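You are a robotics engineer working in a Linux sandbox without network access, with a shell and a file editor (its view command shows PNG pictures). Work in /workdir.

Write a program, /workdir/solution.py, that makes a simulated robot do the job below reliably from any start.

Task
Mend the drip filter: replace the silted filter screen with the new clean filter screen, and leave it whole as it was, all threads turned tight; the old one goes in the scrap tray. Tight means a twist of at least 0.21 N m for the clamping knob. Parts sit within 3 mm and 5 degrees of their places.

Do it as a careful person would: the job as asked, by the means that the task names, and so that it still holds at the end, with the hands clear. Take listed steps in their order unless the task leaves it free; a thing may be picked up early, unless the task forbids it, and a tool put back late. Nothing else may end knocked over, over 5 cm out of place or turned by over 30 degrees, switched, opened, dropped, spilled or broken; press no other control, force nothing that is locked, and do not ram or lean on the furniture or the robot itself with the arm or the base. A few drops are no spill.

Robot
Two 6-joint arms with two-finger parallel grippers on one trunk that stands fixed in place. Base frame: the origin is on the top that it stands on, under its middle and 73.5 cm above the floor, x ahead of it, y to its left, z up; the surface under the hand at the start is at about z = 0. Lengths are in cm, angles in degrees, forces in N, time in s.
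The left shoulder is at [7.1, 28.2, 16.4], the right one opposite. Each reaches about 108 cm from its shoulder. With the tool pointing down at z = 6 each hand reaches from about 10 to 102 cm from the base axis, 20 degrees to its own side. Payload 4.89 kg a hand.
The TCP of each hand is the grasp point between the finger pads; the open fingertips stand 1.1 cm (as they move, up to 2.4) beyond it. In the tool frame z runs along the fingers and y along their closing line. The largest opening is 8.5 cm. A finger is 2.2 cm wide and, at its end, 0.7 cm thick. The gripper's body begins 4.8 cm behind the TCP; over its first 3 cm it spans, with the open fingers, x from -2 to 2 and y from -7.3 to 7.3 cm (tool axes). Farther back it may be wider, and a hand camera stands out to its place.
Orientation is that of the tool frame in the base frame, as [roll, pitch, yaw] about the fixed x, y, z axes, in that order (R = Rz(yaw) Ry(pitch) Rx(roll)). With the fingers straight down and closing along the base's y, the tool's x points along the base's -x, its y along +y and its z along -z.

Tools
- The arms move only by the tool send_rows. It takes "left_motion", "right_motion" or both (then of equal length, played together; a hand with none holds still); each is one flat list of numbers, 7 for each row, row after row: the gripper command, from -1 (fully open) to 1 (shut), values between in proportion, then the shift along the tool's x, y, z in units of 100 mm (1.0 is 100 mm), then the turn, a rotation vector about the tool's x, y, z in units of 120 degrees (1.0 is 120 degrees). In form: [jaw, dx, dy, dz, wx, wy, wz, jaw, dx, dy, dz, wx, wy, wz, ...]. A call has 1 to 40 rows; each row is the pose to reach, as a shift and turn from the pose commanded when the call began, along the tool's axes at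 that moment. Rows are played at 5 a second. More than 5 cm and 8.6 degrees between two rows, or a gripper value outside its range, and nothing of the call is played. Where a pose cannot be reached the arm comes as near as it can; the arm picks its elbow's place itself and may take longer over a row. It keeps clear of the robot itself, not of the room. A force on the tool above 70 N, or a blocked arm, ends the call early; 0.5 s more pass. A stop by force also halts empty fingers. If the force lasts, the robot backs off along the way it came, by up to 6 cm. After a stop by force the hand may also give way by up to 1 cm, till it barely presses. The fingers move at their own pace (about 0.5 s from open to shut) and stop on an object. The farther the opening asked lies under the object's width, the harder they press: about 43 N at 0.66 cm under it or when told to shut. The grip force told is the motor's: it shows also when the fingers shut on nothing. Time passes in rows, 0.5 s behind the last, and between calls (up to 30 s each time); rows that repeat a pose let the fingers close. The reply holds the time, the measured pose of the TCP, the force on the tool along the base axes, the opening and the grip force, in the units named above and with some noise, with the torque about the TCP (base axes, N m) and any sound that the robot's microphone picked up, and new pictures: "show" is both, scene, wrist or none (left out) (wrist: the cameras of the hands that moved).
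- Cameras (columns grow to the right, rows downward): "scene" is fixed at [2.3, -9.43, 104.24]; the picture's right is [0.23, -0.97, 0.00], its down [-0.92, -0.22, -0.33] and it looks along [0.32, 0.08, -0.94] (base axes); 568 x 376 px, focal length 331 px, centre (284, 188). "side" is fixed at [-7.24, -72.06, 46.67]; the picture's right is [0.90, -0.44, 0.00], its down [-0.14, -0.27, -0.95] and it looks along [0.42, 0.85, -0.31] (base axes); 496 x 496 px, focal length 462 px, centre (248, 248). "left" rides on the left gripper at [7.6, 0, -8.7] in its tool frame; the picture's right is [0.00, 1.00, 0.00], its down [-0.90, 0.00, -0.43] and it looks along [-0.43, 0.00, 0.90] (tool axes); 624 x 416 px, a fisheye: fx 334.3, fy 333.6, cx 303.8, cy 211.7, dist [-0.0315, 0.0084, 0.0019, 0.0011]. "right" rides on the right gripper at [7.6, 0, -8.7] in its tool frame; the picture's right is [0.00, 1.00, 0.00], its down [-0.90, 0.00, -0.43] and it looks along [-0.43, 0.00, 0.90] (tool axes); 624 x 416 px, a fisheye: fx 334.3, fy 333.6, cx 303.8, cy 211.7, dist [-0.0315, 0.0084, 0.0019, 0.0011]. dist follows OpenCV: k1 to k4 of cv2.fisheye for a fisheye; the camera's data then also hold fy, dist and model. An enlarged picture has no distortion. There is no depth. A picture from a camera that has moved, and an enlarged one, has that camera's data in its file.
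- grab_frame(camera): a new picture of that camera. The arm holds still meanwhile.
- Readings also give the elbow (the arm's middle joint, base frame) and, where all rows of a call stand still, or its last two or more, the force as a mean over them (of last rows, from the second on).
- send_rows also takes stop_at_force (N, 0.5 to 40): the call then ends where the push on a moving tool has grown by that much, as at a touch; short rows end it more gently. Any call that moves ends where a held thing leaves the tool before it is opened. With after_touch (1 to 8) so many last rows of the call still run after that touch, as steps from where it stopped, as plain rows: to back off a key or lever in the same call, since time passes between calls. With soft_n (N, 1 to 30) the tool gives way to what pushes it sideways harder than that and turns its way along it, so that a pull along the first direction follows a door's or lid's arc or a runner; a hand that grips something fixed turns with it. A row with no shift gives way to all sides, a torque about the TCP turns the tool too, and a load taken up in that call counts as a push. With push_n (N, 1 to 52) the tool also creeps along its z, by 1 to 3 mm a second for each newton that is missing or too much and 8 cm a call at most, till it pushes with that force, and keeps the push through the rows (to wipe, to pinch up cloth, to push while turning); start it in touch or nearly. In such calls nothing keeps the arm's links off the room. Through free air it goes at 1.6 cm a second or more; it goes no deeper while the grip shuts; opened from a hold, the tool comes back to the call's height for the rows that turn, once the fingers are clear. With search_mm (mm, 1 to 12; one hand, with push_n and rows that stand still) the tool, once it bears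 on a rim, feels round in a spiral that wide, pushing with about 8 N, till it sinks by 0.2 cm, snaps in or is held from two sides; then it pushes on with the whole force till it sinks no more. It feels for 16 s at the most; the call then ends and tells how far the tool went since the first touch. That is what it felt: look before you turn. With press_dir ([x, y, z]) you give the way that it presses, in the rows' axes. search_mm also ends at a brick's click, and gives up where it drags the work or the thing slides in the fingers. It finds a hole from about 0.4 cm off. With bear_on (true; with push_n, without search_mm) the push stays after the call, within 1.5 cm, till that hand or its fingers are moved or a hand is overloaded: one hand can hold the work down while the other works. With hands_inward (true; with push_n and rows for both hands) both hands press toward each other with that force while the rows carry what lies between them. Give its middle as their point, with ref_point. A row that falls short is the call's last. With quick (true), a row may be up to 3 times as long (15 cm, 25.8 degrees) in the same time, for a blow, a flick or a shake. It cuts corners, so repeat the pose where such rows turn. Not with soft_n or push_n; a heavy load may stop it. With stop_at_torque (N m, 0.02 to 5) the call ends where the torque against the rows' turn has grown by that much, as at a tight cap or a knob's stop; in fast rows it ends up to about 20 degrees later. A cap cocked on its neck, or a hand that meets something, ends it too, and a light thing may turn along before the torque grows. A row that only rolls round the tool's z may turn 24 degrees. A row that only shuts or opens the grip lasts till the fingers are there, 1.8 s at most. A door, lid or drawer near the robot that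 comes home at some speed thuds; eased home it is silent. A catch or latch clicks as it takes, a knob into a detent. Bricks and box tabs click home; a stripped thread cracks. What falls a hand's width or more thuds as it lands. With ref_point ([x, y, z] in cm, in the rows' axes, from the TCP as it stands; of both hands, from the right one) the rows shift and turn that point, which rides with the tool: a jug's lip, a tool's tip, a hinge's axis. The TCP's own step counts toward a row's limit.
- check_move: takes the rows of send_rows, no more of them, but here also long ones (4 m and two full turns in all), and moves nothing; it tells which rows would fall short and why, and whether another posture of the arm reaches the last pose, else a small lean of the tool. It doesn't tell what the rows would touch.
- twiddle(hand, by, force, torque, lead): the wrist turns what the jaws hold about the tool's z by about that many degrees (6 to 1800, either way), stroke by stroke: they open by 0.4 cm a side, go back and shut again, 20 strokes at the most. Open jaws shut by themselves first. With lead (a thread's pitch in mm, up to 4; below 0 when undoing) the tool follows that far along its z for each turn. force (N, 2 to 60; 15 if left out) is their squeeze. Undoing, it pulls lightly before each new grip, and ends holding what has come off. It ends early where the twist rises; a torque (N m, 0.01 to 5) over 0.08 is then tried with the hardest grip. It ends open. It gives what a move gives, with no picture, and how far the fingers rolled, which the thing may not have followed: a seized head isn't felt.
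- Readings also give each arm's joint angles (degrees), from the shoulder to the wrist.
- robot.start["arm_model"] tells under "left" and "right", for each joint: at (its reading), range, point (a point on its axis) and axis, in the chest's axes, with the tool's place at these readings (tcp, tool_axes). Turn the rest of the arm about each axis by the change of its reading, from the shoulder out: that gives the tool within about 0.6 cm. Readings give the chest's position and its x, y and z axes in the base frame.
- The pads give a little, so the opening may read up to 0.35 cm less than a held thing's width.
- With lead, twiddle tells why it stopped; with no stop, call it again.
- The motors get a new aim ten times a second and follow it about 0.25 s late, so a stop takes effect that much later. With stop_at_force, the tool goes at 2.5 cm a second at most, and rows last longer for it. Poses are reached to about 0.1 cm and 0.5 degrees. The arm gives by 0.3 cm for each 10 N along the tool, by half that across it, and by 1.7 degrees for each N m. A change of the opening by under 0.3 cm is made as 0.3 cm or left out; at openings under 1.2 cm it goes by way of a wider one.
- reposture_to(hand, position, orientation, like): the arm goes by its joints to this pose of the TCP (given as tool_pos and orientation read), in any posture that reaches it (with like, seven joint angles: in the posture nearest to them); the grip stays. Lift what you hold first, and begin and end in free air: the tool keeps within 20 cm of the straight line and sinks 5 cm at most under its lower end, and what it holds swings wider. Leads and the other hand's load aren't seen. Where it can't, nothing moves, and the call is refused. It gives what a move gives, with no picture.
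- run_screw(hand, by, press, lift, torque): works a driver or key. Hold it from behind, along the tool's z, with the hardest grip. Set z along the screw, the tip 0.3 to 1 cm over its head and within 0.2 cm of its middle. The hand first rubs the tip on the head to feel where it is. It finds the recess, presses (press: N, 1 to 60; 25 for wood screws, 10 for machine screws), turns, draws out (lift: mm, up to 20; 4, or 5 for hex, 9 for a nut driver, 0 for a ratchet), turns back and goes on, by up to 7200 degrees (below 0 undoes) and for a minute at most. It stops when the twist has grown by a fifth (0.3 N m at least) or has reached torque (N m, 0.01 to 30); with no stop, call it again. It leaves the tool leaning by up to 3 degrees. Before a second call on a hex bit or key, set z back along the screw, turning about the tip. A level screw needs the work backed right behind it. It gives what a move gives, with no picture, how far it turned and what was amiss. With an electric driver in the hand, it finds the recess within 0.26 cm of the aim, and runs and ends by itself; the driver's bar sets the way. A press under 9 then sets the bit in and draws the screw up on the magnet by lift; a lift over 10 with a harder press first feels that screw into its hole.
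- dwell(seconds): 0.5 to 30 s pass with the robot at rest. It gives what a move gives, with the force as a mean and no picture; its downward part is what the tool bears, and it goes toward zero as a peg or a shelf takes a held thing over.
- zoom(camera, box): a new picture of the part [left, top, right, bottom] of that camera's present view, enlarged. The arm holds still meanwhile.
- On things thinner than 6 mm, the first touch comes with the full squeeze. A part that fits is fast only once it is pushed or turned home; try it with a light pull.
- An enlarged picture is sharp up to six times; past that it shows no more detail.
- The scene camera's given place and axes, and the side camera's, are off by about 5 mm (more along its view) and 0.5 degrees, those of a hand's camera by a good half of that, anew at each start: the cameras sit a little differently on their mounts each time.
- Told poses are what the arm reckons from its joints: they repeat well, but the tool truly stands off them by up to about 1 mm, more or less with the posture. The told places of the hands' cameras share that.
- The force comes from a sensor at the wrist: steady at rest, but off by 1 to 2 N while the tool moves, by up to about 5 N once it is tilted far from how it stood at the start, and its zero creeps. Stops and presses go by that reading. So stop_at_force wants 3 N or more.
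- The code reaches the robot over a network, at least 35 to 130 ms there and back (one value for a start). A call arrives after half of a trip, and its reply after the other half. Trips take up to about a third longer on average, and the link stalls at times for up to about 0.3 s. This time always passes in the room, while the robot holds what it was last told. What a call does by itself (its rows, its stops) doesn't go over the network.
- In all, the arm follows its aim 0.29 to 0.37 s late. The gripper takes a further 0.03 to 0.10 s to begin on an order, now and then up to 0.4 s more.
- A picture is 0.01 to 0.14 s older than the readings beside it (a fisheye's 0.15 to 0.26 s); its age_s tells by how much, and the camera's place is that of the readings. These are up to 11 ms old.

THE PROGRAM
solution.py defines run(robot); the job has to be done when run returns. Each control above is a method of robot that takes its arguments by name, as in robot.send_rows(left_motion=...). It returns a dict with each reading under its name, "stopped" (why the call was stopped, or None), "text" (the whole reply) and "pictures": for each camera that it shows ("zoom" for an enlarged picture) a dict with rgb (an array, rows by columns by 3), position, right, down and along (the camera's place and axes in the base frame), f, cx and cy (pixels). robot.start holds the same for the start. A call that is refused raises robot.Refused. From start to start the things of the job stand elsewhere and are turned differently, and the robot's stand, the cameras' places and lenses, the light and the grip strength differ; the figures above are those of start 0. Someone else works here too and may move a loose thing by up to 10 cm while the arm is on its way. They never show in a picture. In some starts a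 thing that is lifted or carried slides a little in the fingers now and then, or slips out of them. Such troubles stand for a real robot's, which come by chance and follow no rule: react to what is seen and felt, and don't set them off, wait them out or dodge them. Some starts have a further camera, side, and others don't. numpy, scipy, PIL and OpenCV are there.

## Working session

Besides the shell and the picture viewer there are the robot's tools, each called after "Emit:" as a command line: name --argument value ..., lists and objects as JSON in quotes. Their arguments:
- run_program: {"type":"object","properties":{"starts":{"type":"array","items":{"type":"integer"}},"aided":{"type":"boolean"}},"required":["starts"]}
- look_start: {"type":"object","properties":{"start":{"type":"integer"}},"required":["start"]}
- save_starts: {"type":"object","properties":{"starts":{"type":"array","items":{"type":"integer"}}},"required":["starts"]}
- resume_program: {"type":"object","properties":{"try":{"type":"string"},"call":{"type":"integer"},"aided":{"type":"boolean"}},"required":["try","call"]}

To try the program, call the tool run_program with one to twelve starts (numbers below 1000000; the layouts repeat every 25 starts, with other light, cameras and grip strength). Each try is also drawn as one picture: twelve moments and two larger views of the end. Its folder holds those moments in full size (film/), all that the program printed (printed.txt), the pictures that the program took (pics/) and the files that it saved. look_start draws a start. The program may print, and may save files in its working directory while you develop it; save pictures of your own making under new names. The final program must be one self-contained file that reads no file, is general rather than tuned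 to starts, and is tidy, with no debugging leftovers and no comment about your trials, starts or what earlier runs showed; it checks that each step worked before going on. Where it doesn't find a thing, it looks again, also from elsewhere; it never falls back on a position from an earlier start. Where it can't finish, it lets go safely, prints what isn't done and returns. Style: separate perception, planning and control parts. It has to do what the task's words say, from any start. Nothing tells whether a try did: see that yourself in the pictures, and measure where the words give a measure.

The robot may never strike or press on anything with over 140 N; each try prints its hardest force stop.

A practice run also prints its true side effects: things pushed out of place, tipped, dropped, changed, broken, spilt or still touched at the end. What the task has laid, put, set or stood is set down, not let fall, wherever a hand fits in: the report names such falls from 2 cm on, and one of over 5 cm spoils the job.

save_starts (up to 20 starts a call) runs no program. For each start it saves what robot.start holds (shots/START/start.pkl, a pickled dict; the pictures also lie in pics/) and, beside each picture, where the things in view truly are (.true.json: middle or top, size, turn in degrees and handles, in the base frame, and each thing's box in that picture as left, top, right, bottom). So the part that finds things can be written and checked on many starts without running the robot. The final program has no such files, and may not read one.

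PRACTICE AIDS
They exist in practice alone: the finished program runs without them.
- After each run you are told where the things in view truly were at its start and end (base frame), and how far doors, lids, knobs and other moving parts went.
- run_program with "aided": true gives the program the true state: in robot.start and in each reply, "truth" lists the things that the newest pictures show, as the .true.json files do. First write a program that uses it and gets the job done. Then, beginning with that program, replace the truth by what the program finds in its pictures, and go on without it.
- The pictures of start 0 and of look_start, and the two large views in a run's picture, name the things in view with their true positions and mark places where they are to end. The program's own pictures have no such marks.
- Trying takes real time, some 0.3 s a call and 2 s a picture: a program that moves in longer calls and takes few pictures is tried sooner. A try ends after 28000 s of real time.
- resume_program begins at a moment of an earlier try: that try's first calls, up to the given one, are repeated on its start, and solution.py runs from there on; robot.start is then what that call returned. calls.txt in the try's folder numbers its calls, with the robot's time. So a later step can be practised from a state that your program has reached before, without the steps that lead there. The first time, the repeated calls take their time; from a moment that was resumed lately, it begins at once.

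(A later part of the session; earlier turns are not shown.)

```bash
cd /workdir && cat src/30_things.py src/40_plan.py
```

```text
# ======================================================================================
# Perception: the things on the bench
# ======================================================================================

BENCH = ((4.0, 64.0), (-48.0, 66.0))  # where things are looked for: the ranges of x and y


def grid(xs, ys, z=0.0):
    return np.array([(x, y, z) for x in xs for y in ys], float)


def bench_grid(step):
    return grid(*(np.arange(low, high, step) for low, high in BENCH))


def white_balance(view):
    """The gain that gives the board, the commonest warm colour on the bench, its known look."""
    colours = sample(view.smooth, view.project(bench_grid(1.0)))
    hue, saturation, _ = cv2.cvtColor(colours[None] / 255, cv2.COLOR_RGB2HSV)[0].T
    warm = colours[(hue > 20) & (hue < 52) & (saturation > 0.28)]
    if len(warm) < 200:
        raise Trouble("the board is not in view")
    return WOOD_RGB / np.median(warm, axis=0)


def largest_patch(view, colour, z, step=0.4):
    """The points of the bench, at that height, that make up the largest patch of a colour."""
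    xs, ys = (np.arange(low, high, step) for low, high in BENCH)
    points = grid(xs, ys, z).reshape(len(xs), len(ys), 3)
    mask = (sample(view.colour(colour), view.project(points)) > 0.5).astype(np.uint8)
    count, labels = cv2.connectedComponents(cv2.morphologyEx(mask, cv2.MORPH_OPEN, np.ones((3, 3))))
    if count < 2:
        return points[:0, 0]
    return points[labels == 1 + np.bincount(labels.ravel())[1:].argmax()]


def find_board(view):
    """The board's middle and half sizes."""
    patch = largest_patch(view, "wood", BOARD_TOP)
    if len(patch) < 5000:
        raise Trouble("the board is not in view")
    middle, size, yaw = cv2.minAreaRect(patch[:, :2].astype(np.float32))
    return Pose(at_height(middle, 0), rotation(yaw * UP)), np.array(size) / 2


def match_plan(view, plan, places, yaws):
    """Scores a plan of (colour, weight, points) at each place; returns the scores and best yaws."""
    scores = [sum(weight * sample(view.colour(colour), view.project(places[:, None] + turned)).mean(axis=1)
                  for colour, weight, points in plan for turned in [points @ rotation(yaw * UP).T])
              for yaw in yaws]
    return np.max(scores, axis=0), np.asarray(yaws)[np.argmax(scores, axis=0)]


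def find_plan(view, plan, least):
    """Where a thing stands that looks the same after half a turn; None if it is not in view."""
    places = bench_grid(1.25)
    scores, yaws = match_plan(view, plan, places, np.arange(0, 180, 12))
    best = scores.argmax()
    places = places[best] + shift_grid([1, 0, 0], [0, 1, 0], 2.0, 0.2)
    scores, yaws = match_plan(view, plan, places, yaws[best] + np.arange(-14, 15, 2))
    if scores.max() < least:
        return None
    near_best = scores > scores.max() - 0.01
    return Pose(places[near_best].mean(axis=0), rotation(yaws[near_best].mean() * UP))


def frame_of(half, z):
    """Points round a rectangle."""
    steps = np.linspace(-1, 1, 7)
    return np.concatenate([grid(steps * half[0], (-half[1], half[1]), z), grid((-half[0], half[0]), steps * half[1], z)])


def mirrored(values):
    return [sign * value for value in values for sign in (-1, 1)]


HEAD_PLAN = (
    ("blue", 0.4, grid(mirrored([COLLAR_PLACE - 0.6, COLLAR_PLACE, COLLAR_PLACE + 0.6]), (-1.1, 0, 1.1), PIPE_HEIGHT + 0.6)),
    ("pale", 0.6, grid(np.linspace(-9.8, 9.8, 9), mirrored([3.8, 4.9]), PLATE_TOP)),
    ("pale", -0.5, frame_of(PLATE_HALF + 0.9, BOARD_TOP)),
)
TRAY_PLAN = (
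    ("red", 1.0, frame_of(TRAY_HALF - 0.6, TRAY_RIM)),
    ("red", -0.6, frame_of(TRAY_HALF + 0.7, TRAY_RIM)),
)


def find_leaflet(view, board_end):
    """The middle of the foot of the pale leaflet that stands behind the board."""
    xs, ys = np.arange(board_end, board_end + 16, 0.5), np.arange(*BENCH[1], 0.5)
    pale = sample(view.colour("pale"), view.project(grid(xs, ys).reshape(len(xs), len(ys), 3)))
    span = int(LEAFLET_WIDTH / 0.5)
    first = np.convolve(pale.sum(axis=0), np.ones(span), "valid").argmax()
    rows = pale[:, first:first + span].mean(axis=1) > 0.35
    return np.array([xs[rows.argmax()] - 0.5, ys[first] + LEAFLET_WIDTH / 2, 0]) if rows.any() else None


def spins(shape):
    return range(0, 60, 12) if shape.lobes else (0,)


def colour_share(view, shape, pose):
    """How much of what shows of the shape has the shape's colour."""
    angles = np.linspace(0, 2 * np.pi, 16, endpoint=False)
    rings = [shape.ring(0.55 * shape.radius, h, angles) for h in (0.3, shape.height - 0.3)]
    return float(sample(view.colour(shape.colour), view.project(pose.apply(np.concatenate(rings)))).mean())


def spun(shape, pose):
    return [Pose(pose.p, pose.R @ rotation(spin * UP)) for spin in spins(shape)]


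def fit_near(views, shape, pose, reach, rise=0.0, tilt=0.0, others=()):
    """The shape within `reach` of a pose, on the level; `rise` and `tilt` are its other play."""
    step = max(0.06, min(4.0 / views[0].scale_at(shape.middle(pose)), 0.3), reach / 20)
    shifts = shift_grid([1, 0, 0], [0, 1, 0], reach, step)
    freedom = (0.5, 0.5, rise, tilt, tilt, 10 * bool(shape.lobes))
    return best_fit(views, shape, spun(shape, pose), shifts, freedom, others)


def fit_held(view, shape, tool, expected):
    """A part in the fingers, which may have slid along the pads or swung between them."""
    shifts = shift_grid(tool.R[:, 0], tool.R[:, 2], 1.6, 0.1)
    guesses = [guess.turned(rotation(swing * tool.R[:, 1]), tool.p)
               for guess in spun(shape, expected) for swing in (0, -5, 5, -11, 11, -18, 18)]
    return best_fit([view], shape, guesses, shifts, (0.3, 0.3, 0.3, 4, 4, 10 * bool(shape.lobes)), tries=4)


def solve_mount(sightings, first_guess):
    """The camera's error on its mount, and the knob's top, from (view, pixel) sightings of it."""
    def unpack(x):
        return Pose(x[:3], rotation(x[3:6])), at_height(x[6:], KNOB.seat + KNOB.height)

    def misfit(x):
        mount, top = unpack(x)
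        gaps = [(view.project(top, view.told @ mount) - pixel) / view.scale_at(top) for view, pixel in sightings]
        return np.concatenate([np.ravel(gaps) / 0.012, x[:3] / 0.3, x[3:6] / 0.35])

    result = least_squares(misfit, np.concatenate([np.zeros(6), first_guess[:2]]))
    return *unpack(result.x), 0.012 * float(np.sqrt(np.mean(result.fun[:-6] ** 2)))


def peaks(places, scores, count, apart, least):
    scores, found = scores.copy(), []
    while len(found) < count and scores.max() > least:
        found.append(int(scores.argmax()))
        scores[np.linalg.norm(places - places[found[-1]], axis=1) < apart] = -np.inf
    return found


def sightings(view, shape, places):
    """Fits of the part resting at any of the places, as far as a wide picture tells; best first."""
    angles = np.linspace(0, 2 * np.pi, 8, endpoint=False)
    inside = np.concatenate([shape.ring(0.6 * shape.radius, h, angles) for h in (shape.height / 2, shape.height)])
    plan = ((shape.colour, 1.0, inside), ("wood", -0.4, inside), ("green", -0.4, inside))
    scores, _ = match_plan(view, plan, places, [0])
    fits = [fit_near([view], shape, Pose(places[i]), 1.6) for i in peaks(places, scores, 8, 2.5, 0.0)]
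    return sorted(fits, key=lambda fit: -fit.score * (0.5 + colour_share(view, shape, fit.pose)))


class Eye:
    """A hand's camera, with what has been learnt of its mount and its colours."""

    def __init__(self, robot, arm):
        self.robot, self.arm = robot, arm
        self.lens = View(robot.start["pictures"][arm.side])
        self.in_tool = arm.pose.inverse() @ self.lens.told
        self.mount, self.gain = None, 1.0

    def wide(self):
        reply = self.robot.grab_frame(camera=self.arm.side)
        return View(reply["pictures"][self.arm.side], self.mount, self.gain)

    def close_up(self, points, margin):
        """An enlarged picture of the points, with a margin in cm round them."""
        camera = self.arm.pose @ self.in_tool
        pixels = self.lens.project(points, camera)
        margin *= self.lens.focal[0] / np.linalg.norm(points - camera.p, axis=1).min()
        half = int(np.clip(np.ptp(pixels, axis=0).max() / 2 + margin, 52, self.lens.size.min() / 2))
        u, v = np.clip((pixels.min(axis=0) + pixels.max(axis=0)) / 2, half, self.lens.size - half).astype(int).tolist()
        reply = self.robot.zoom(camera=self.arm.side, box=[u - half, v - half, u + half, v + half])
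        return View(reply["pictures"]["zoom"], self.mount, self.gain)


# ======================================================================================
# Planning: the arm's kinematics, the bench's solids, grasps and free places
# ======================================================================================


FINGER_REACH = 2.3  # how far the fingertips stand beyond the TCP
SAFE_HEIGHT = 20.0  # what is above this passes over everything on the board
YAWS = sorted(range(-165, 181, 15), key=abs)


def pointing_down(yaw=0.0, lean=0.0):
    """A tool orientation. At yaw 0 the camera is on the robot's side; a lean lifts it."""
    return rotation(yaw * UP) @ rotation([0, lean, 0]) @ np.diag([-1.0, 1.0, -1.0])


def yaw_and_swing(R):
    """Splits a tool orientation into a yaw and the turn that then takes its axis off the plumb."""
    swing = rotation_onto(-UP, R[:, 2])
    return heading_of(-(swing.T @ R)[:, 0]), rotation_vector(swing)


class Linkage:
    """An arm's joints and links."""

    def __init__(self, start, side):
        model = start["arm_model"][side]
        chest = Pose(np.array(start["chest position"], float), np.array(start["chest axes"], float).T)
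        self.at, self.range = np.array(model["at"], float), np.array(model["range"], float)
        self.points, self.axes = chest.apply(model["point"]), np.array(model["axis"], float) @ chest.R.T
        tool_axes = Rotation.from_matrix(np.array(model["tool_axes"], float).T).as_matrix()
        self.tool = chest @ Pose(np.array(model["tcp"], float), tool_axes)

    def forward(self, joints):
        """The tool's pose, and each joint's point and axis."""
        moved, points, axes = Pose(np.zeros(3)), [], []
        turns = rotation(self.axes * (joints - self.at)[:, None])
        for point, axis, turn in zip(self.points, self.axes, turns):
            points.append(moved.apply(point))
            axes.append(moved.R @ axis)
            moved = moved @ Pose(point - turn @ point, turn)
        return moved @ self.tool, np.array(points), np.array(axes)

    def solve(self, goal, near):
        """Joint angles for a tool pose, in the posture of `near`; None if there are none."""
        joints = np.array(near, float)
        for _ in range(40):
            tool, points, axes = self.forward(joints)
            error = np.concatenate([goal.p - tool.p, 0.5 * rotation_vector(goal.R @ tool.R.T)])
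            if np.linalg.norm(error) < 0.05:
                joints[6] = (joints[6] + 180) % 360 - 180
                room = np.minimum(joints - self.range[:, 0], self.range[:, 1] - joints)
                return joints if np.delete(room, 2).min() > 4 else None
            jacobian = np.concatenate([np.radians(np.cross(axes, tool.p - points)), 0.5 * axes], axis=1)
            step = jacobian @ np.linalg.solve(jacobian.T @ jacobian + 1e-3 * np.eye(6), error)
            joints += step / max(1, np.abs(step).max() / 15)
        return None

    def spheres(self, joints):
        """The arm from its shoulder to its wrist, as middles and radii."""
        _, points, axes = self.forward(joints)
        outward = unit(np.dot(points[1] - points[0], axes[1]) * axes[1])
        elbow = points[3] + outward * np.dot(points[1] - points[3], outward)
        bones = ((points[1], elbow, 8.0), (points[3], points[4], 5.5), (points[4], points[5], 5.5))
        middles = np.concatenate([np.linspace(a, b, 6) for a, b, _ in bones])
        return middles, np.repeat([radius for *_, radius in bones], 6)


def hand_spheres(opening):
    """The hand in its own frame, as middles and radii that include the room each needs."""
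    pad, knuckle = opening / 2 + 0.35, 3.2 + opening / 4
    spheres = [(x, y, z, 0.45) for x in (-0.75, 0.75) for y in (-pad, pad) for z in (FINGER_REACH - 0.35, 0.5, -0.9)]
    spheres += [(0, y, -2.0, 1.4) for y in (-pad - 0.7, pad + 0.7)]
    spheres += [(0, y, -3.9, 1.7) for y in (-pad - 1.4, pad + 1.4)]
    spheres += [(0, y, -6.8, 2.3) for y in np.linspace(-knuckle, knuckle, 5)]
    spheres += [(0, 0, z, 4.5) for z in (-11, -15)] + [(0, 0, z, 5.5) for z in (-19.5, -24.5)]
    spheres += [(8.2, 0, -9.9, 2.8), (5.0, 0, -11.5, 2.5)]
    spheres = np.array(spheres)
    return spheres[:, :3], spheres[:, 3]


@dataclass
class Solid:
    """A box, or a cylinder about its z, given by its middle and its half sizes."""
    pose: Pose
    half: tuple
    round: bool = False

    @classmethod
    def standing(cls, pose, half, top, round=False):
        return cls(Pose(at_height(pose.p, top - 20), pose.R), (*half, 20), round)

    @classmethod
    def of(cls, shape, pose):
        return cls(Pose(shape.middle(pose), pose.R), (shape.radius, shape.radius, shape.height / 2), True)

    def distance(self, points):
        local = np.abs(self.pose.inverse().apply(points))
        beyond = local - self.half
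        if self.round:
            beyond = np.stack([np.hypot(local[..., 0], local[..., 1]) - self.half[0], beyond[..., 2]], axis=-1)
        return np.linalg.norm(np.maximum(beyond, 0), axis=-1) + np.minimum(beyond.max(axis=-1), 0)


ROBOT_SOLIDS = (Solid.standing(Pose(np.array([1.0, 0, 0])), (7, 7), 14, True),
                Solid(Pose(np.array([-3.0, 0, 40])), (4, 4, 40), True),
                *(Solid.standing(Pose(np.array([6.0, y, 0])), (10, 10), 10, True) for y in (-42, 42)))


class Bench:
    """What is known of where things are."""

    def __init__(self):
        self.board = self.board_half = self.head = self.tray = None
        self.fixtures = list(ROBOT_SOLIDS)
        self.stack = [SILTED, CONE, HOUSING, KNOB]  # the parts in their places on the rod
        self.loose = {}                             # the poses of other parts, as last seen

    def seat(self, part):
        return Pose(at_height(self.head.p, part.seat))

    def pose_of(self, part):
        return self.seat(part) if part in self.stack else self.loose.get(part)

    def forget(self, part):
        self.loose.pop(part, None)
        if part in self.stack:
            self.stack.remove(part)

    def add_leaflet(self, foot):
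        lean = rotation([0, 28, 0])
        self.fixtures.append(Solid(Pose(foot + lean @ [8, 0, 15], lean), (8, LEAFLET_WIDTH / 2 + 4, 16)))

    def surroundings(self, part):
        """The round things that may hide some of a part."""
        return [(other, self.seat(other)) for other in (CUP, ROD, *self.stack) if other is not part]

    def is_round_rod(self, part, pose):
        inside = pose.inverse().apply(at_height(self.head.p, min(ROD_TIP, pose.p[2] + 1.0)))
        return np.hypot(*inside[:2]) < part.radius and pose.tilt < 30 and ROD.seat - 1 < pose.p[2] < ROD_TIP + 0.3

    def floors(self):
        return [Solid.standing(Pose(np.zeros(3)), (200, 200), 0),
                Solid.standing(self.board, self.board_half, BOARD_TOP),
                Solid.standing(self.head, PLATE_HALF, PLATE_TOP),
                Solid.standing(self.tray, TRAY_HALF, TRAY_FLOOR)]

    def on_ground(self, places):
        """The places, set on whatever is under them."""
        places = np.array(places, float)
        places[..., 2] = 0
        tops = [(floor.pose.p[2] + floor.half[2]) * (floor.distance(places - UP) < 0) for floor in self.floors()]
        places[..., 2] = np.max(tops, axis=0)
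        return places

    def obstacles(self, without=None):
        pipes = self.head @ Pose(PIPE_HEIGHT * UP, rotation([0, 90, 0]))
        solids = [*self.fixtures, Solid(pipes, (COLLAR_RADIUS, COLLAR_RADIUS, PIPE_REACH), True),
                  Solid.standing(self.head, (5.5, 2.4), PIPE_HEIGHT),
                  Solid.standing(self.head, (CUP.radius, CUP.radius), CUP.seat + CUP.height, True)]
        for side in (*np.diag(TRAY_HALF - 0.2), *-np.diag(TRAY_HALF - 0.2)):
            solids.append(Solid.standing(self.tray @ Pose(at_height(side, 0)), TRAY_HALF - np.abs(side), TRAY_RIM))
        pose = self.pose_of(without)
        if pose is None or not self.is_round_rod(without, pose):
            solids += [Solid.of(part, self.seat(part)) for part in (ROD, *self.stack)]
        return solids + [Solid.of(part, pose) for part, pose in self.loose.items() if part is not without]


def gap(solids, middles, radii=0.0):
    """For each of the spheres, the free room round it."""
    return np.min([solid.distance(middles) for solid in solids], axis=0) - radii


class Planner:
    """Chooses poses for the working arm."""

    def __init__(self, bench, arm):
        self.bench, self.linkage, self.posture = bench, arm.linkage, arm.joints

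    def joints_at(self, tool):
        return self.linkage.solve(tool, self.posture)

    def room(self, tool, opening, without=None):
        """How near the hand and arm come to any obstacle; below 0 where the pose will not do."""
        middles, radii = hand_spheres(opening)
        middles = tool.apply(middles)
        obstacles, floors = self.bench.obstacles(without), self.bench.floors()
        if min(gap(obstacles, middles, radii).min(), gap(floors, middles, radii).min()) < -0.05:
            return min(gap(obstacles + floors, middles, radii))
        joints = self.joints_at(tool)
        if joints is None:
            return -np.inf
        links = gap(obstacles[len(ROBOT_SOLIDS):] + floors, *self.linkage.spheres(joints))
        return min(gap(obstacles, middles, radii).min(), links.min())

    def roomiest(self, tools, opening, without=None, enough=1.5):
        """The first of the tool poses with enough room, else the one with the most."""
        best, most = None, -0.05
        for tool in tools:
            room = self.room(tool, opening, without)
            if room > most:
                best, most = tool, room
            if room > enough:
                break
        if best is None:
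            raise Trouble("there is no room for the hand")
        return best

    def grasp_from_above(self, part, pose):
        lean = rotation_onto(UP, pose.axis) if pose.tilt > 2 else np.eye(3)
        tools = (Pose(pose.apply(part.grip * UP), lean @ pointing_down(yaw)) for yaw in YAWS)
        return self.roomiest(tools, opening_for(part), part)

    def viewpoint(self, target, z, ahead, opening):
        """A plumb hand at a height, its TCP so far ahead of the target, seen from its camera."""
        tools = (Pose(at_height(target, z) + ahead * heading(yaw), pointing_down(yaw)) for yaw in YAWS)
        return self.roomiest(tools, opening, enough=2.0)

    def free_places(self, without=None):
        """Places on the board, the best first: those with room all round that are near the filter."""
        bench = self.bench
        places = bench.board.apply(grid(*(np.arange(5 - half, half - 5, 2.0) for half in bench.board_half), BOARD_TOP))
        obstacles = bench.obstacles(without) + bench.floors()[2:]
        room = np.minimum(gap(obstacles, places), gap(obstacles, places + 9 * UP) - 2)
        merit = np.minimum(room, 10) - 0.1 * np.linalg.norm(places - bench.head.p, axis=1)
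        return places[peaks(places, np.where(room > 4, merit, -np.inf), 12, 5.0, -np.inf)]

    def path(self, start, joints, goal):
        """Poses between two high ones that keep the wrist within its range and the hand off the robot."""
        end = self.joints_at(goal)
        if end is None:
            raise Trouble(f"{np.round(goal.p, 1)} is out of reach")
        (yaw, swing), (last_yaw, last_swing) = yaw_and_swing(start.R), yaw_and_swing(goal.R)
        wrist_turn = (end[6] - end[0]) - (joints[6] - joints[0])
        turn = wrist_turn + (last_yaw - yaw - wrist_turn + 180) % 360 - 180
        near_robot = min(start.p[0], goal.p[0]) < 18 and level_distance(start.p, goal.p) > 8
        count = max(int(abs(turn) / 80) + 1, 2 * near_robot)
        poses = []
        for share in np.arange(1, count) / count:
            point = start.p + share * (goal.p - start.p)
            point[0] = max(point[0], 24.0) if near_robot else point[0]
            R = rotation(swing + share * (last_swing - swing)) @ pointing_down(yaw + share * turn)
            poses.append(Pose(point, R))
        return poses + [goal]


def opening_for(part):
    return 2 * part.radius * (1 + part.lobes) + 1.4
```

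```bash
cd /workdir && cat src/50_arm.py src/60_scout.py
```

```text
# ======================================================================================
# Control: one arm
# ======================================================================================

ROW_SHIFT, ROW_TURN, ROW_ROLL, MOST_ROWS = 4.0, 8.0, 22.0, 40
WIDEST = 8.5


class Slipped(Trouble):
    """The held part has left the fingers."""


class Arm:
    """Moves a hand through poses in the base frame and keeps its latest readings."""

    def __init__(self, robot, side):
        self.robot, self.side = robot, side
        self.linkage = Linkage(robot.start, side)
        self._read(robot.start)
        self.aim = self.pose
        self.opening = self.width

    def _read(self, reply):
        def reading(name):
            return np.array(reply[f"{self.side}_{name}"], float)

        R = Rotation.from_euler("xyz", reading("orientation"), degrees=True).as_matrix()
        self.pose = Pose(reading("tool_pos"), R)
        self.joints = reading("joint angles")
        self.width = float(reading("gripper_width"))
        self.force, self.moment = reading("contact_force"), reading("moment")

    def _play(self, steps, goal, **options):
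        """Plays rows of (shift, turn) in the tool's axes; returns why they stopped, if they did."""
        jaw = 1 - 2 * self.opening / WIDEST
        rows = [float(x) for shift, turn in steps for x in (np.clip(jaw, -1, 1), *shift / 10, *turn / 120)]
        reply = self.robot.send_rows(**{f"{self.side}_motion": rows}, **options)
        self._read(reply)
        stopped = reply["stopped"]
        self.aim = self.pose if stopped or "push_n" in options else goal
        if stopped and "left the tool" in stopped:
            raise Slipped("the part slipped out of the fingers")
        return stopped

    def _trim_aim(self):
        """In free air, a lasting gap between aim and pose means that the aim has drifted."""
        gap = self.pose.p - self.aim.p
        turn = rotation_vector(self.pose.R @ self.aim.R.T)
        self.aim = Pose(self.pose.p - np.clip(gap, -0.04, 0.04), rotation(-np.clip(turn, -0.15, 0.15)) @ self.pose.R)

    def _line(self, goal, pace, rest, **options):
        shift = self.aim.R.T @ (goal.p - self.aim.p)
        turn = rotation_vector(self.aim.R.T @ goal.R)
        count = int(max(np.linalg.norm(shift) / pace, np.linalg.norm(turn) / ROW_TURN)) + 1
        if count + rest > MOST_ROWS:
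            halfway = self.aim.toward(goal, 0.5)
            return self._line(halfway, pace, 0, **options) or self._line(goal, pace, rest, **options)
        shares = [min(k / count, 1) for k in range(1, count + rest + 1)]
        return self._play([(shift * s, turn * s) for s in shares], goal, **options)

    def move(self, goal, pace=ROW_SHIFT, rest=1):
        """Goes straight to a pose through free air."""
        stopped = self._line(goal, pace, rest)
        if not stopped and not self.is_at(goal, 0.3):
            stopped = self._line(goal, pace, 3)
        self._trim_aim()
        if stopped or not self.is_at(goal, 0.6):
            raise Trouble(f"the {self.side} hand did not get to {np.round(goal.p, 1)}: {stopped or 'it fell short'}")

    def settle(self, goal, pace=ROW_SHIFT):
        """Like move, but as exactly as the arm allows."""
        self.move(goal, pace, rest=2)
        for _ in range(2):
            if not self.is_at(goal, 0.07):
                self.move(goal, pace, rest=2)

    def is_at(self, goal, slack):
        turn = np.linalg.norm(rotation_vector(self.pose.R.T @ goal.R))
        return np.linalg.norm(self.pose.p - goal.p) < slack and turn < 6 * slack

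    def feel(self, goal, force=4.0, pace=0.4):
        """Goes slowly toward a pose; returns whether a touch ended that early."""
        touched = self._line(goal, pace, 1, stop_at_force=force)
        if not touched and not self.is_at(goal, 0.6):
            self._trim_aim()
            raise Trouble(f"the {self.side} hand fell short of {np.round(goal.p, 1)}")
        return bool(touched)

    def roll(self, degrees, to=None, pace=ROW_ROLL, **options):
        """Turns the hand about its own axis, clockwise seen from behind, on its way to a point."""
        to = self.aim.p if to is None else to
        shift = self.aim.R.T @ (to - self.aim.p)
        count = int(abs(degrees) / pace) + 1
        steps = [(shift * k / count, degrees * UP * k / count) for k in range(1, count + 1)]
        return self._play(steps, Pose(to, self.aim.R @ rotation(degrees * UP)), **options)

    def follow(self, poses):
        steps = [self.aim.inverse() @ pose for pose in poses]
        if self._play([(step.p, rotation_vector(step.R)) for step in steps], poses[-1]):
            raise Trouble("the hand was stopped")

    def stand(self, rows=2, **options):
        return self._play([(np.zeros(3), np.zeros(3))] * rows, self.aim, **options)

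    def open(self, width):
        self.opening = min(width, WIDEST)
        self.stand(1)

    def shut(self):
        self.opening = 0.0
        self.stand(2)

    def can_reach(self, goal):
        """Asks the robot whether it would get straight to a pose without meeting itself."""
        step = self.aim.inverse() @ goal
        row = [float(x) for x in (0, *step.p / 10, *rotation_vector(step.R) / 120)]
        return "fall short" not in self.robot.check_move(**{f"{self.side}_motion": row})["text"]

    def wind_wrist(self, angle):
        """Rolls the hand until its last joint reads this angle."""
        if self.roll(self.joints[6] - angle):
            raise Trouble("the wrist was stopped")

    def mean_twist(self, count):
        """The torque about the plumb that the hand gives, clockwise, as a mean over several readings."""
        readings = []
        for _ in range(count):
            self.stand(1)
            readings.append(self.moment[2])
        return float(np.mean(readings))


class Pilot:
    """Takes the working hand, and what it holds, from place to place over the top of things."""

    def __init__(self, arm, planner):
        self.arm, self.planner = arm, planner
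        self.load = None  # the held part
        self.hold = None  # its pose in the tool's frame

    def safe_z(self, R):
        """The TCP height at which the hand and its load clear everything."""
        middles, radii = hand_spheres(self.arm.width)
        lowest = ((middles @ R.T)[:, 2] - radii).min()
        if self.load:
            lowest = min(lowest, (self.hold.apply(self.load.outline()) @ R.T)[:, 2].min())
        return SAFE_HEIGHT - lowest

    def rise(self):
        z = self.safe_z(self.arm.aim.R)
        if self.arm.aim.p[2] < z - 0.3:
            self.arm.move(Pose(at_height(self.arm.aim.p, z), self.arm.aim.R), pace=3.0)

    def travel(self, goal):
        arm = self.arm
        if level_distance(arm.aim.p, goal.p) > 0.3 or not arm.is_at(Pose(arm.pose.p, goal.R), 0.3):
            self.rise()
            high = Pose(at_height(goal.p, max(goal.p[2], self.safe_z(goal.R))), goal.R)
            for pose in self.planner.path(arm.aim, arm.joints, high):
                arm.move(Pose(at_height(pose.p, max(pose.p[2], self.safe_z(pose.R))), pose.R), rest=0)
        if arm.aim.p[2] - goal.p[2] > 3 and not arm.can_reach(goal):
            raise Trouble(f"the arm would meet the robot at {np.round(goal.p, 1)}")
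        arm.settle(goal, pace=3.0)

    def look_at(self, target, ahead=0.0, z=0.0):
        """Goes to a safe height over a point, with the TCP so far ahead of it."""
        z = max(z, self.safe_z(pointing_down()))
        self.travel(self.planner.viewpoint(target, z, ahead, self.arm.width))


# ======================================================================================
# Control: going to look
# ======================================================================================

GOOD_FIT = 0.55
CAMERA_OFFSET = 7.6
OVERVIEWS = ((40, 6, 52), (28, -10, 50), (30, 28, 50), (44, -14, 54), (46, 34, 50))
CALIBRATION_POSES = (((0, 0, 30), 0), ((7.6, 0, 28), 0), ((7.6, 0, 22.5), 0), ((0, 6, 24), 0), ((0, -6, 24), 0),
                     ((0, 0, 22.5), -90), ((0, 0, 22.5), 90), ((0, 0, 22.5), 0))


class Scout:
    """Takes the hand's camera where it can see, and keeps the bench's record up to date."""

    def __init__(self, eye, pilot, bench):
        self.eye, self.pilot, self.arm, self.bench = eye, pilot, pilot.arm, bench

    def overviews(self):
        """Wide pictures straight down on the bench, from one place after another."""
        R = pointing_down(lean=25.5)
        for place in OVERVIEWS:
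            self.pilot.travel(Pose(np.array(place, float) - R @ self.eye.in_tool.p, R))
            yield self.eye.wide()

    def survey(self):
        bench = self.bench
        for view in self.overviews():
            if bench.board is None:
                try:
                    view.gain = self.eye.gain = white_balance(view)
                    bench.board, bench.board_half = find_board(view)
                except Trouble:
                    continue
                board_end = bench.board.p[0] + np.abs(bench.board.R[0, :2]) @ bench.board_half
                if (leaflet := find_leaflet(view, board_end - 1)) is not None:
                    bench.add_leaflet(leaflet)
            bench.head = bench.head or find_plan(view, HEAD_PLAN, 0.6)
            bench.tray = bench.tray or find_plan(view, TRAY_PLAN, 0.8)
            if bench.head and bench.tray:
                for fit in sightings(view, CLEAN, bench.on_ground(bench_grid(0.8)))[:1]:
                    bench.loose[CLEAN] = fit.pose
                return
        raise Trouble("the board, the filter or the scrap tray was not found")

    def find_head(self):
        for view in self.overviews():
            if head := find_plan(view, HEAD_PLAN, 0.6):
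                self.bench.head = head
                return
        raise Trouble("the filter was not found")

    def find_tray(self):
        self.pilot.look_at(self.bench.tray.p, ahead=CAMERA_OFFSET - 2.5, z=30.0)
        for view in itertools.chain([self.eye.wide()], self.overviews()):
            if tray := find_plan(view, TRAY_PLAN, 0.8):
                self.bench.tray = tray
                return
        raise Trouble("the scrap tray was not found")

    def note_rod(self, point):
        self.bench.head = Pose(at_height(point, 0), self.bench.head.R)

    def find_rod(self):
        """Measures the rod's place from straight above it."""
        for attempt in range(3):
            if attempt:
                self.find_head()
            seat = self.bench.seat(ROD)
            self.pilot.look_at(seat.p, ahead=CAMERA_OFFSET)
            fit = fit_near([self.eye.close_up(ROD.top(seat)[None], 1.9)], ROD, seat, 1.3)
            if fit.score > 0.65:
                return self.note_rod(fit.pose.p)
        raise Trouble("the rod was not found")

    def calibrate(self):
        """Learns how the camera sits on the hand by looking at the clamping knob from all round."""
        knob, seen = self.bench.seat(KNOB), []
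        for offset, yaw in CALIBRATION_POSES:
            self.pilot.travel(Pose(at_height(knob.p, 0) + offset, pointing_down(yaw)))
            view = self.eye.close_up(knob.apply(KNOB.outline()), 1.2)
            fit = fit_near([view], KNOB, knob, 1.6)
            if fit.score < 0.3:
                raise Trouble("the clamping knob is not where it was")
            bore = refine([view], KNOB_BORE, fit.pose, (0.2, 0.2, 0, 0, 0, 0), reaches=(6, 4, 3))
            seen.append((view, view.project(KNOB.top(bore.pose))))
            self.eye.mount, top, error = solve_mount(seen, knob.p)
            knob = Pose(at_height(top, KNOB.seat))
        if error > 0.03:
            self.eye.mount = None
            raise Trouble("the views of the clamping knob do not agree")
        self.note_rod(top)

    def confirm(self, part, pose, reach):
        """The part's pose, if a close-up from here shows it near the given one; else None."""
        view = self.eye.close_up(pose.apply(part.outline()), reach)
        fit = fit_near([view], part, pose, reach, 0.3, 2.0, self.bench.surroundings(part))
        return fit.pose if fit.score > GOOD_FIT else None

    def look_for(self, part, pose):
        self.pilot.look_at(part.middle(pose))
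        return self.confirm(part, pose, 1.8)

    def find_part(self, part):
        """The part's pose; the hand is left at a safe height over it."""
        bench = self.bench
        known = bench.pose_of(part)
        pose = known and self.look_for(part, known)
        if not pose and part in bench.stack:
            self.find_head()
            pose = self.look_for(part, bench.seat(part))
        if not pose:
            bench.forget(part)
            pose = self.search(part)
        if part in bench.stack:
            self.note_rod(pose.p)
        else:
            bench.loose[part] = pose
        return pose

    def search(self, part):
        for view in itertools.chain([self.eye.wide()], self.overviews()):
            for fit in sightings(view, part, self.bench.on_ground(bench_grid(0.8)))[:2]:
                if fit.score > 0.4 and (pose := self.look_for(part, fit.pose)):
                    return pose
        raise Trouble(f"the {part.name} was not found")

    def check_hold(self):
        """Measures how the held part sits in the fingers."""
        part, tool = self.pilot.load, self.arm.pose
        if self.arm.width < part.radius:
            raise Slipped(f"the {part.name} is no longer in the fingers")
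        expected = tool @ self.pilot.hold
        fit = fit_held(self.eye.close_up(expected.apply(part.outline()), 0.9), part, tool, expected)
        if fit.score < GOOD_FIT:
            raise Trouble(f"it is unclear how the {part.name} sits in the fingers")
        self.pilot.hold = tool.inverse() @ fit.pose

    def is_bare_board(self, place, radius):
        points = place + shift_grid([1, 0, 0], [0, 1, 0], radius, 0.5)
        view = self.eye.wide()
        return sample(view.colour("wood"), view.project(points)).mean() > 0.9
```

```bash
cd /workdir && cat src/70_job.py src/80_run.py dev/trace.py dev/env.py cl.sh build.sh
```

```text
# ======================================================================================
# Control: handling the parts
# ======================================================================================

WRIST_SWEEP = 155.0   # a stroke takes the last joint from this angle to its opposite
TWIST_TARGET = 0.31   # N m; the knob counts as tight from 0.21 on


class Fitter:
    """Takes, lays down, fits and screws the filter's parts. Each skill checks its own outcome."""

    def __init__(self, scout):
        self.scout, self.pilot, self.arm, self.bench = scout, scout.pilot, scout.arm, scout.bench
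        self.planner = self.pilot.planner

    # ---- taking and letting go

    def reach_for(self, part):
        """Brings the open fingers round the part; returns its pose."""
        arm, scout = self.arm, self.scout
        pose = scout.find_part(part)
        if pose.tilt > 30:
            raise Trouble(f"the {part.name} is not upright")
        grasp = self.planner.grasp_from_above(part, pose)
        top = ROD_TIP if self.bench.is_round_rod(part, pose) else 0.0
        back = -grasp.axis * (max(top, part.top(pose)[2]) + FINGER_REACH + 1.2 - grasp.p[2])
        arm.open(opening_for(part))
        self.pilot.travel(grasp.shifted(back))
        for reach in (1.2, 0.6):
            seen = scout.confirm(part, pose, reach)
            if seen is None:
                arm.move(grasp.shifted(back), pace=1.5)
                raise Trouble(f"the {part.name} is no longer where it was")
            grasp, pose = grasp.shifted(part.middle(seen) - part.middle(pose)), seen
            if reach > 1:
                arm.settle(grasp.shifted(back))
                if arm.feel(grasp):
                    arm.move(grasp.shifted(back), pace=1.5)
                    raise Trouble(f"the fingers met something at the {part.name}")
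        if level_distance(arm.pose.p, grasp.p) > 0.07:
            arm.settle(Pose(at_height(grasp.p, arm.aim.p[2]), grasp.R))
        return pose

    def shut_on(self, part):
        self.arm.shut()
        if not 1.7 * part.radius < self.arm.width < 2.1 * part.radius:
            self.arm.open(opening_for(part))
            raise Trouble(f"the fingers did not shut on the {part.name}")

    def lift(self, part, pose):
        """Lifts the gripped part; one that is round the rod is drawn straight off it."""
        pilot, arm = self.pilot, self.arm
        threaded = self.bench.is_round_rod(part, pose)
        self.bench.forget(part)
        pilot.load, pilot.hold = part, arm.pose.inverse() @ pose
        if threaded:
            tool = self.tool_for(at_height(self.bench.head.p, pose.p[2] + 0.3)) if pose.tilt > 2 else arm.aim
            clear = tool.shifted((ROD_TIP + 0.5 - pose.p[2]) * UP)
            if pose.tilt > 2 and arm.feel(tool, force=15) or arm.feel(clear, force=15, pace=0.5):
                raise Trouble(f"the {part.name} sticks on the rod")
        pilot.rise()

    def take(self, part):
        pose = self.reach_for(part)
        self.shut_on(part)
        self.lift(part, pose)

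    def let_go(self):
        part = self.pilot.load
        self.bench.loose[part] = self.arm.pose @ self.pilot.hold
        self.pilot.load = None
        self.arm.open(opening_for(part))
        self.pilot.rise()

    def tool_for(self, underside, tool=None):
        """The tool pose that stands the held part upright on a point."""
        tool = tool or self.arm.aim
        R = rotation_onto(tool.R @ self.pilot.hold.axis, UP) @ tool.R
        return Pose(underside - R @ self.pilot.hold.p, R)

    def underside(self):
        return (self.arm.pose @ self.pilot.hold).p

    # ---- laying down

    def stand_at(self, place):
        """Sets the held part down upright."""
        part, arm = self.pilot.load, self.arm
        self.scout.check_hold()
        tools = (self.tool_for(place + 0.2 * UP, Pose(place, pointing_down(yaw))) for yaw in YAWS)
        tool = self.planner.roomiest(tools, opening_for(part))
        self.pilot.travel(tool.shifted(3.2 * UP))
        self.scout.check_hold()
        tool = self.tool_for(place)
        arm.settle(tool.shifted(3.0 * UP))
        if not arm.feel(tool.shifted(-0.5 * UP), force=3.0, pace=0.3) or self.underside()[2] > place[2] + 0.5:
            raise Trouble(f"the {part.name} did not come to rest where it should")
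        self.let_go()

    def park(self):
        part = self.pilot.load
        for place in self.planner.free_places():
            try:
                self.planner.grasp_from_above(part, Pose(place))
            except Trouble:
                continue
            self.pilot.look_at(place, ahead=CAMERA_OFFSET)
            if self.scout.is_bare_board(place, 3.0):
                return self.stand_at(place)
        raise Trouble("there is no free place on the board")

    def scrap(self):
        part = self.pilot.load
        self.scout.find_tray()
        self.stand_at(at_height(self.bench.tray.p, TRAY_FLOOR))
        if not self.is_in_tray(part):
            raise Trouble(f"the {part.name} is not in the tray")

    def is_in_tray(self, part):
        pose = self.scout.find_part(part)
        local = self.bench.tray.inverse().apply(pose.apply(part.outline()))
        return np.all(np.abs(local[:, :2]) < TRAY_HALF + 0.3) and local[:, 2].min() < TRAY_FLOOR + 0.6

    # ---- putting on the rod

    def hold_over_rod(self):
        self.scout.check_hold()
        self.pilot.travel(self.tool_for(at_height(self.bench.head.p, SAFE_HEIGHT)))
        self.scout.check_hold()
        self.arm.settle(self.tool_for(at_height(self.bench.head.p, ROD_TIP + 0.6)), pace=1.0)

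    def lower_to(self, z):
        """Lowers the held part along the rod until it bears; returns whether it got down to z."""
        self.arm.feel(self.tool_for(at_height(self.bench.head.p, z - 0.5)))
        if self.underside()[2] > z + 0.25:
            self.scout.check_hold()
        return self.underside()[2] < z + 0.25

    def put_on_rod(self):
        part, arm = self.pilot.load, self.arm
        self.scout.find_rod()
        self.hold_over_rod()
        for attempt in range(3):
            if self.lower_to(part.seat):
                break
            if attempt == 0:
                arm.settle(self.tool_for(at_height(self.bench.head.p, self.underside()[2] + 0.4)))
            elif attempt == 1:
                arm.stand(push_n=6, search_mm=4)
                self.note_rod_from_hold()
        else:
            raise Trouble(f"the {part.name} did not go down the rod")
        self.let_go()
        self.check_seat(part)

    def note_rod_from_hold(self):
        if level_distance(self.underside(), self.bench.head.p) < 0.5:
            self.scout.note_rod(self.underside())

    def check_seat(self, part):
        seat = self.bench.seat(part)
        pose = self.scout.look_for(part, seat)
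        if not pose or np.linalg.norm(part.middle(pose) - part.middle(seat)) > 0.3 or pose.tilt > 3.5:
            raise Trouble(f"the {part.name} does not sit in its place")
        self.bench.forget(part)
        self.bench.stack.append(part)

    # ---- the clamping knob

    def stroke(self, degrees, z, **options):
        """Turns the gripped knob, following its thread from the TCP height z."""
        return self.arm.roll(degrees, at_height(self.bench.head.p, z - PITCH * degrees / 360), **options)

    def regrip(self, wrist):
        self.arm.open(opening_for(KNOB))
        self.arm.wind_wrist(wrist)
        self.shut_on(KNOB)

    def comes_up(self):
        """Whether the gripped knob follows a light pull."""
        start = self.arm.aim
        if self.arm.feel(start.shifted(0.5 * UP), pace=0.1):
            self.arm.move(start)
            return False
        return True

    def unscrew(self):
        arm = self.arm
        pose = self.reach_for(KNOB)
        self.scout.note_rod(pose.p)
        z, grip = arm.aim.p[2], arm.aim.p[2] - pose.p[2]
        for _ in range(16):
            self.regrip(-WRIST_SWEEP)
            if self.stroke(-2 * WRIST_SWEEP, z):
                raise Trouble("the hand was stopped while undoing the clamping knob")
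            z = arm.aim.p[2]
            if z - grip > KNOB.seat + 0.5 and self.comes_up():
                return self.lift(KNOB, Pose(arm.pose.p - grip * UP))
        raise Trouble("the clamping knob does not come off")

    def start_thread(self):
        """Sets the held knob on the rod's tip and gives it its first turn."""
        arm, rod = self.arm, self.bench.head.p
        self.pilot.travel(self.tool_for(at_height(rod, SAFE_HEIGHT)))
        arm.wind_wrist(WRIST_SWEEP)
        self.hold_over_rod()
        if not self.lower_to(ROD_TIP - 0.5):
            raise Trouble("the clamping knob did not go onto the rod")
        start = arm.aim.shifted(-0.08 * UP)
        turns = np.linspace(0, 2 * WRIST_SWEEP - 10, 39)
        arm.follow([start.turned(rotation(-turn * UP), rod).shifted(-PITCH * turn / 360 * UP) for turn in turns])
        self.let_go()

    def run_down(self):
        """Turns the knob down until it bears on the housing."""
        arm = self.arm
        pose = self.reach_for(KNOB)
        if not self.bench.is_round_rod(KNOB, pose) or pose.tilt > 4:
            raise Trouble("the clamping knob is not square on the rod")
        self.scout.note_rod(pose.p)
        z, grip = arm.aim.p[2], arm.aim.p[2] - pose.p[2]
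        for stroke in range(12):
            self.regrip(WRIST_SWEEP)
            pace = ROW_ROLL if z - grip > KNOB.seat + 0.25 else ROW_TURN
            if self.stroke(2 * WRIST_SWEEP, z, pace=pace, stop_at_torque=0.14) and arm.mean_twist(3) > 0.06:
                return
            z = arm.aim.p[2]
            if stroke == 0 and self.comes_up():
                self.lift(KNOB, Pose(arm.pose.p - grip * UP))
                raise Trouble("the clamping knob did not take the thread")
        raise Trouble("the clamping knob does not come down")

    def tighten(self):
        arm = self.arm
        self.regrip(60.0)
        for _ in range(40):
            arm.roll(3.0)
            if arm.mean_twist(2) > TWIST_TARGET - 0.1 and (twist := arm.mean_twist(8)) > TWIST_TARGET:
                print(f"The clamping knob is tightened to {twist:.2f} N m.")
                return
        raise Trouble("the clamping knob does not get tight")

    def screw_on(self):
        self.scout.find_rod()
        self.start_thread()
        self.run_down()
        self.tighten()
        self.arm.open(opening_for(KNOB))
        self.pilot.rise()
        self.check_seat(KNOB)


# ======================================================================================
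# The job
# ======================================================================================


def clear_away(arm):
    """Swings the arm that is not needed out to its own side."""
    arm.move(Pose(at_height(arm.pose.p, max(arm.pose.p[2], 45)), arm.pose.R))
    for point, yaw in (((45, -45, 52), -25), ((32, -70, 58), -65), ((19.3, -78, 62), -90)):
        arm.move(Pose(np.array(point, float), pointing_down(yaw)), rest=0)


class Job:
    def __init__(self, robot):
        self.robot, self.bench = robot, Bench()
        self.arm, self.spare_arm = Arm(robot, "left"), Arm(robot, "right")
        self.pilot = Pilot(self.arm, Planner(self.bench, self.arm))
        self.scout = Scout(Eye(robot, self.arm), self.pilot, self.bench)
        self.fitter = Fitter(self.scout)

    def steps(self):
        fitter = self.fitter
        return [("clear the other arm away", self.make_room),
                ("find the things", self.scout.survey),
                ("calibrate the camera", self.calibrate),
                ("take off the clamping knob", lambda: self.bring(KNOB, fitter.park)),
                ("take off the housing", lambda: self.bring(HOUSING, fitter.park)),
                ("take off the pressure cone", lambda: self.bring(CONE, fitter.park)),
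                ("put the silted screen in the scrap tray", lambda: self.bring(SILTED, fitter.scrap)),
                ("fit the clean screen", lambda: self.bring(CLEAN, fitter.put_on_rod)),
                ("fit the pressure cone", lambda: self.bring(CONE, fitter.put_on_rod)),
                ("fit the housing", lambda: self.bring(HOUSING, fitter.put_on_rod)),
                ("screw the clamping knob tight", lambda: self.bring(KNOB, fitter.screw_on))]

    def make_room(self):
        clear_away(self.spare_arm)
        self.bench.fixtures += [Solid(Pose(middle), (radius,) * 3, True)
                                for middle, radius in zip(*self.spare_arm.linkage.spheres(self.spare_arm.joints))][:2]
        self.arm.move(Pose(at_height(self.arm.pose.p, max(self.arm.pose.p[2], 40)), self.arm.pose.R))

    def calibrate(self):
        try:
            self.scout.calibrate()
        except Trouble:
            self.scout.find_head()
            raise

    def bring(self, part, deliver):
        if self.pilot.load is None and part is KNOB and part in self.bench.stack:
            self.fitter.unscrew()
        elif self.pilot.load is None:
            self.fitter.take(part)
        deliver()

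    def attempt(self, name, step, tries=6):
        for _ in range(tries):
            try:
                return step()
            except Slipped as trouble:
                print(f"While trying to {name}: {trouble}.")
                self.pilot.load = None
                self.arm.open(5.0)
            except Trouble as trouble:
                print(f"While trying to {name}: {trouble}.")
        raise Trouble(f"could not {name}")

    def do(self):
        steps = self.steps()
        for index, (name, step) in enumerate(steps):
            try:
                self.attempt(name, step)
            except Trouble:
                print("Not done:", "; ".join(name for name, _ in steps[index:]))
                return
            print(f"Done: {name}.")


def run(robot):
    Job(robot).do()

# ---- dev tracing
import pickle as _pk, time as _time, traceback as _tb
np.set_printoptions(precision=2,suppress=True,linewidth=200)
_log=open('log.txt','w'); _S=dict(t=0,n=0,truth={},depth=0)
def print(*a):
    _log.write('%6.1f '%_S['t']+' '*_S['depth']+' '.join(str(x) for x in a)+'\n'); _log.flush()
_TN={'clamping knob':'clamping knob','housing':'filter housing','pressure cone':'pressure cone','clean screen':'clean filter screen','silted screen':'silted filter screen','rod':'filter head'}
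def _err(shape,pose):
    t=_S['truth'].get(_TN.get(shape.name))
    if not t: return ''
    return 'err %s true tilt %s'%(shape.middle(pose)-t['centre'],t['tilt'])
class _Robot:
    def __init__(s,r): s._r=r; s.start=r.start
    def __getattr__(s,k):
        f=getattr(s._r,k)
        if k=='Refused': return f
        def g(**kw):
            r=f(**kw); _S['t']=r.get('clock',_S['t']); _S['last']=r
            if r.get('pictures'):
                _S['truth']={t['name']:t for t in r.get('truth',[])}; _S['n']+=1
                j=_S['job']
                _pk.dump(dict(pic=list(r['pictures'].values())[0],truth=r.get('truth'),tool=(j.arm.pose.p,j.arm.pose.R),gain=j.scout.eye.gain,mount=j.scout.eye.mount and (j.scout.eye.mount.p,j.scout.eye.mount.R),head=j.bench.head and (j.bench.head.p,j.bench.head.R)),open('d%03d_%s.pkl'%(_S['n'],k),'wb'))
            if k=='send_rows' and r['stopped'] and 'left_motion' in kw: print('  stop:',r['stopped'][:50],r['left_tool_pos'],r['left_contact_force'],r['left_moment'],r['left_gripper_width'])
            return r
        return g
def _wrap(cls,name,after=None):
    f=getattr(cls,name)
    def g(self,*a,**k):
        if not after: print(name,*[x.name for x in a if isinstance(x,Shape)]); _S['depth']+=1
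        try: r=f(self,*a,**k)
        finally:
            if not after: _S['depth']-=1
        if after: print(name,after(self,r,*a))
        return r
    setattr(cls,name,g)
def _wrapf(name,after):
    f=globals()[name]
    def g(*a,**k):
        r=f(*a,**k); t=after(r,*a)
        if t: print(name,t)
        return r
    globals()[name]=g
_wrapf('fit_near',lambda r,v,sh,*a: v[0].dist is None and '#%d %s %.2f %s tilt %.1f %s'%(_S['n'],sh.name,r.score,sh.middle(r.pose),r.pose.tilt,_err(sh,r.pose)))
_wrapf('fit_held',lambda r,v,sh,tool,ex: '#%d %s %.2f moved %s swing %.1f tilt %.1f %s'%(_S['n'],sh.name,r.score,tool.R.T@(sh.middle(r.pose)-sh.middle(ex)),angle_between(r.pose.axis,ex.axis),r.pose.tilt,_err(sh,r.pose)))
_wrapf('solve_mount',lambda r,s,g: len(s)==8 and '%s %s %s err %.3f'%(r[0].p,rotation_vector(r[0].R),r[1],r[2]))
_wrapf('sightings',lambda r,v,sh,*a: '#%d %s '%(_S['n'],sh.name)+' '.join('%.2f%s'%(f.score,sh.middle(f.pose).round(1)) for f in r[:3]))
_wrapf('find_plan',lambda r,*a: '#%d %s'%(_S['n'],r and (r.p,round(heading_of(r.R[:,0])))))
_wrapf('find_leaflet',lambda r,*a: str(r))
for _m in 'take stand_at put_on_rod unscrew start_thread run_down tighten'.split(): _wrap(Fitter,_m)
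_wrap(Fitter,'shut_on',lambda s,r,p:'w %.2f F %s'%(s.arm.width,s.arm.force))
_wrap(Fitter,'stroke',lambda s,r,*a:'%s F %s M %s'%(s.arm.pose.p,s.arm.force,s.arm.moment))
_wrap(Fitter,'lower_to',lambda s,r,z:'%s underside %s rod %s F %s'%(r,s.underside(),s.bench.head.p[:2],s.arm.force))
_wrap(Arm,'mean_twist',lambda s,r,n:'%d: %.3f w %.2f lag %.1f'%(n,r,s.width,rotation_vector(s.pose.R@s.aim.R.T)[2]))
_wrap(Scout,'is_bare_board',lambda s,r,p,*a:'%s %s'%(p,r))
def run(robot):
    r=_Robot(robot); j=_S['job']=Job(r)
    try: DEV(j) if 'DEV' in globals() else j.do()
    except Exception: print(_tb.format_exc())
import sys,glob,pickle,os,time
sys.path.insert(0,'/workdir')
from mont import mont
for _f in sorted(glob.glob('/workdir/src/*.py')):
    exec(compile(open(_f).read(),_f,'exec'))
def load(run,s,tag='*'):
    return [dict(pickle.load(open(f,'rb')),file=f) for f in sorted(glob.glob(f'/workdir/runs/{run}_start{s}/d*_{tag}.pkl'))]
def starts(run): return sorted(int(d.split('start')[-1]) for d in glob.glob(f'/workdir/runs/{run}_start*'))
def truth(e,name):
    for t in e.get('truth') or []:
        if t['name']==name: return t
def bgr(rgb): return cv2.cvtColor(np.ascontiguousarray(rgb),cv2.COLOR_RGB2BGR)
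def draw(view,items,im=None):
    im=bgr(view.rgb) if im is None else im
    for sh,po in items:
        for u,v in seen_edges(view,sh,po)[1]: cv2.circle(im,(int(u*4),int(v*4)),4,(0,255,0),-1,cv2.LINE_AA,2)
    return im
np.set_printoptions(precision=2,suppress=True,linewidth=170)
sed -E 's/\(left hand\): //; s/stopped in row ([0-9]+) the force on the tool changed/STOP\1/; s/ +/ /g; s/\[ /[/g; s/ \]/]/g' "$@"
#!/bin/bash
# usage: build.sh files... -> solution.py
cat "$@" > /workdir/solution.py; python3 -m py_compile /workdir/solution.py && wc -l /workdir/solution.py
```

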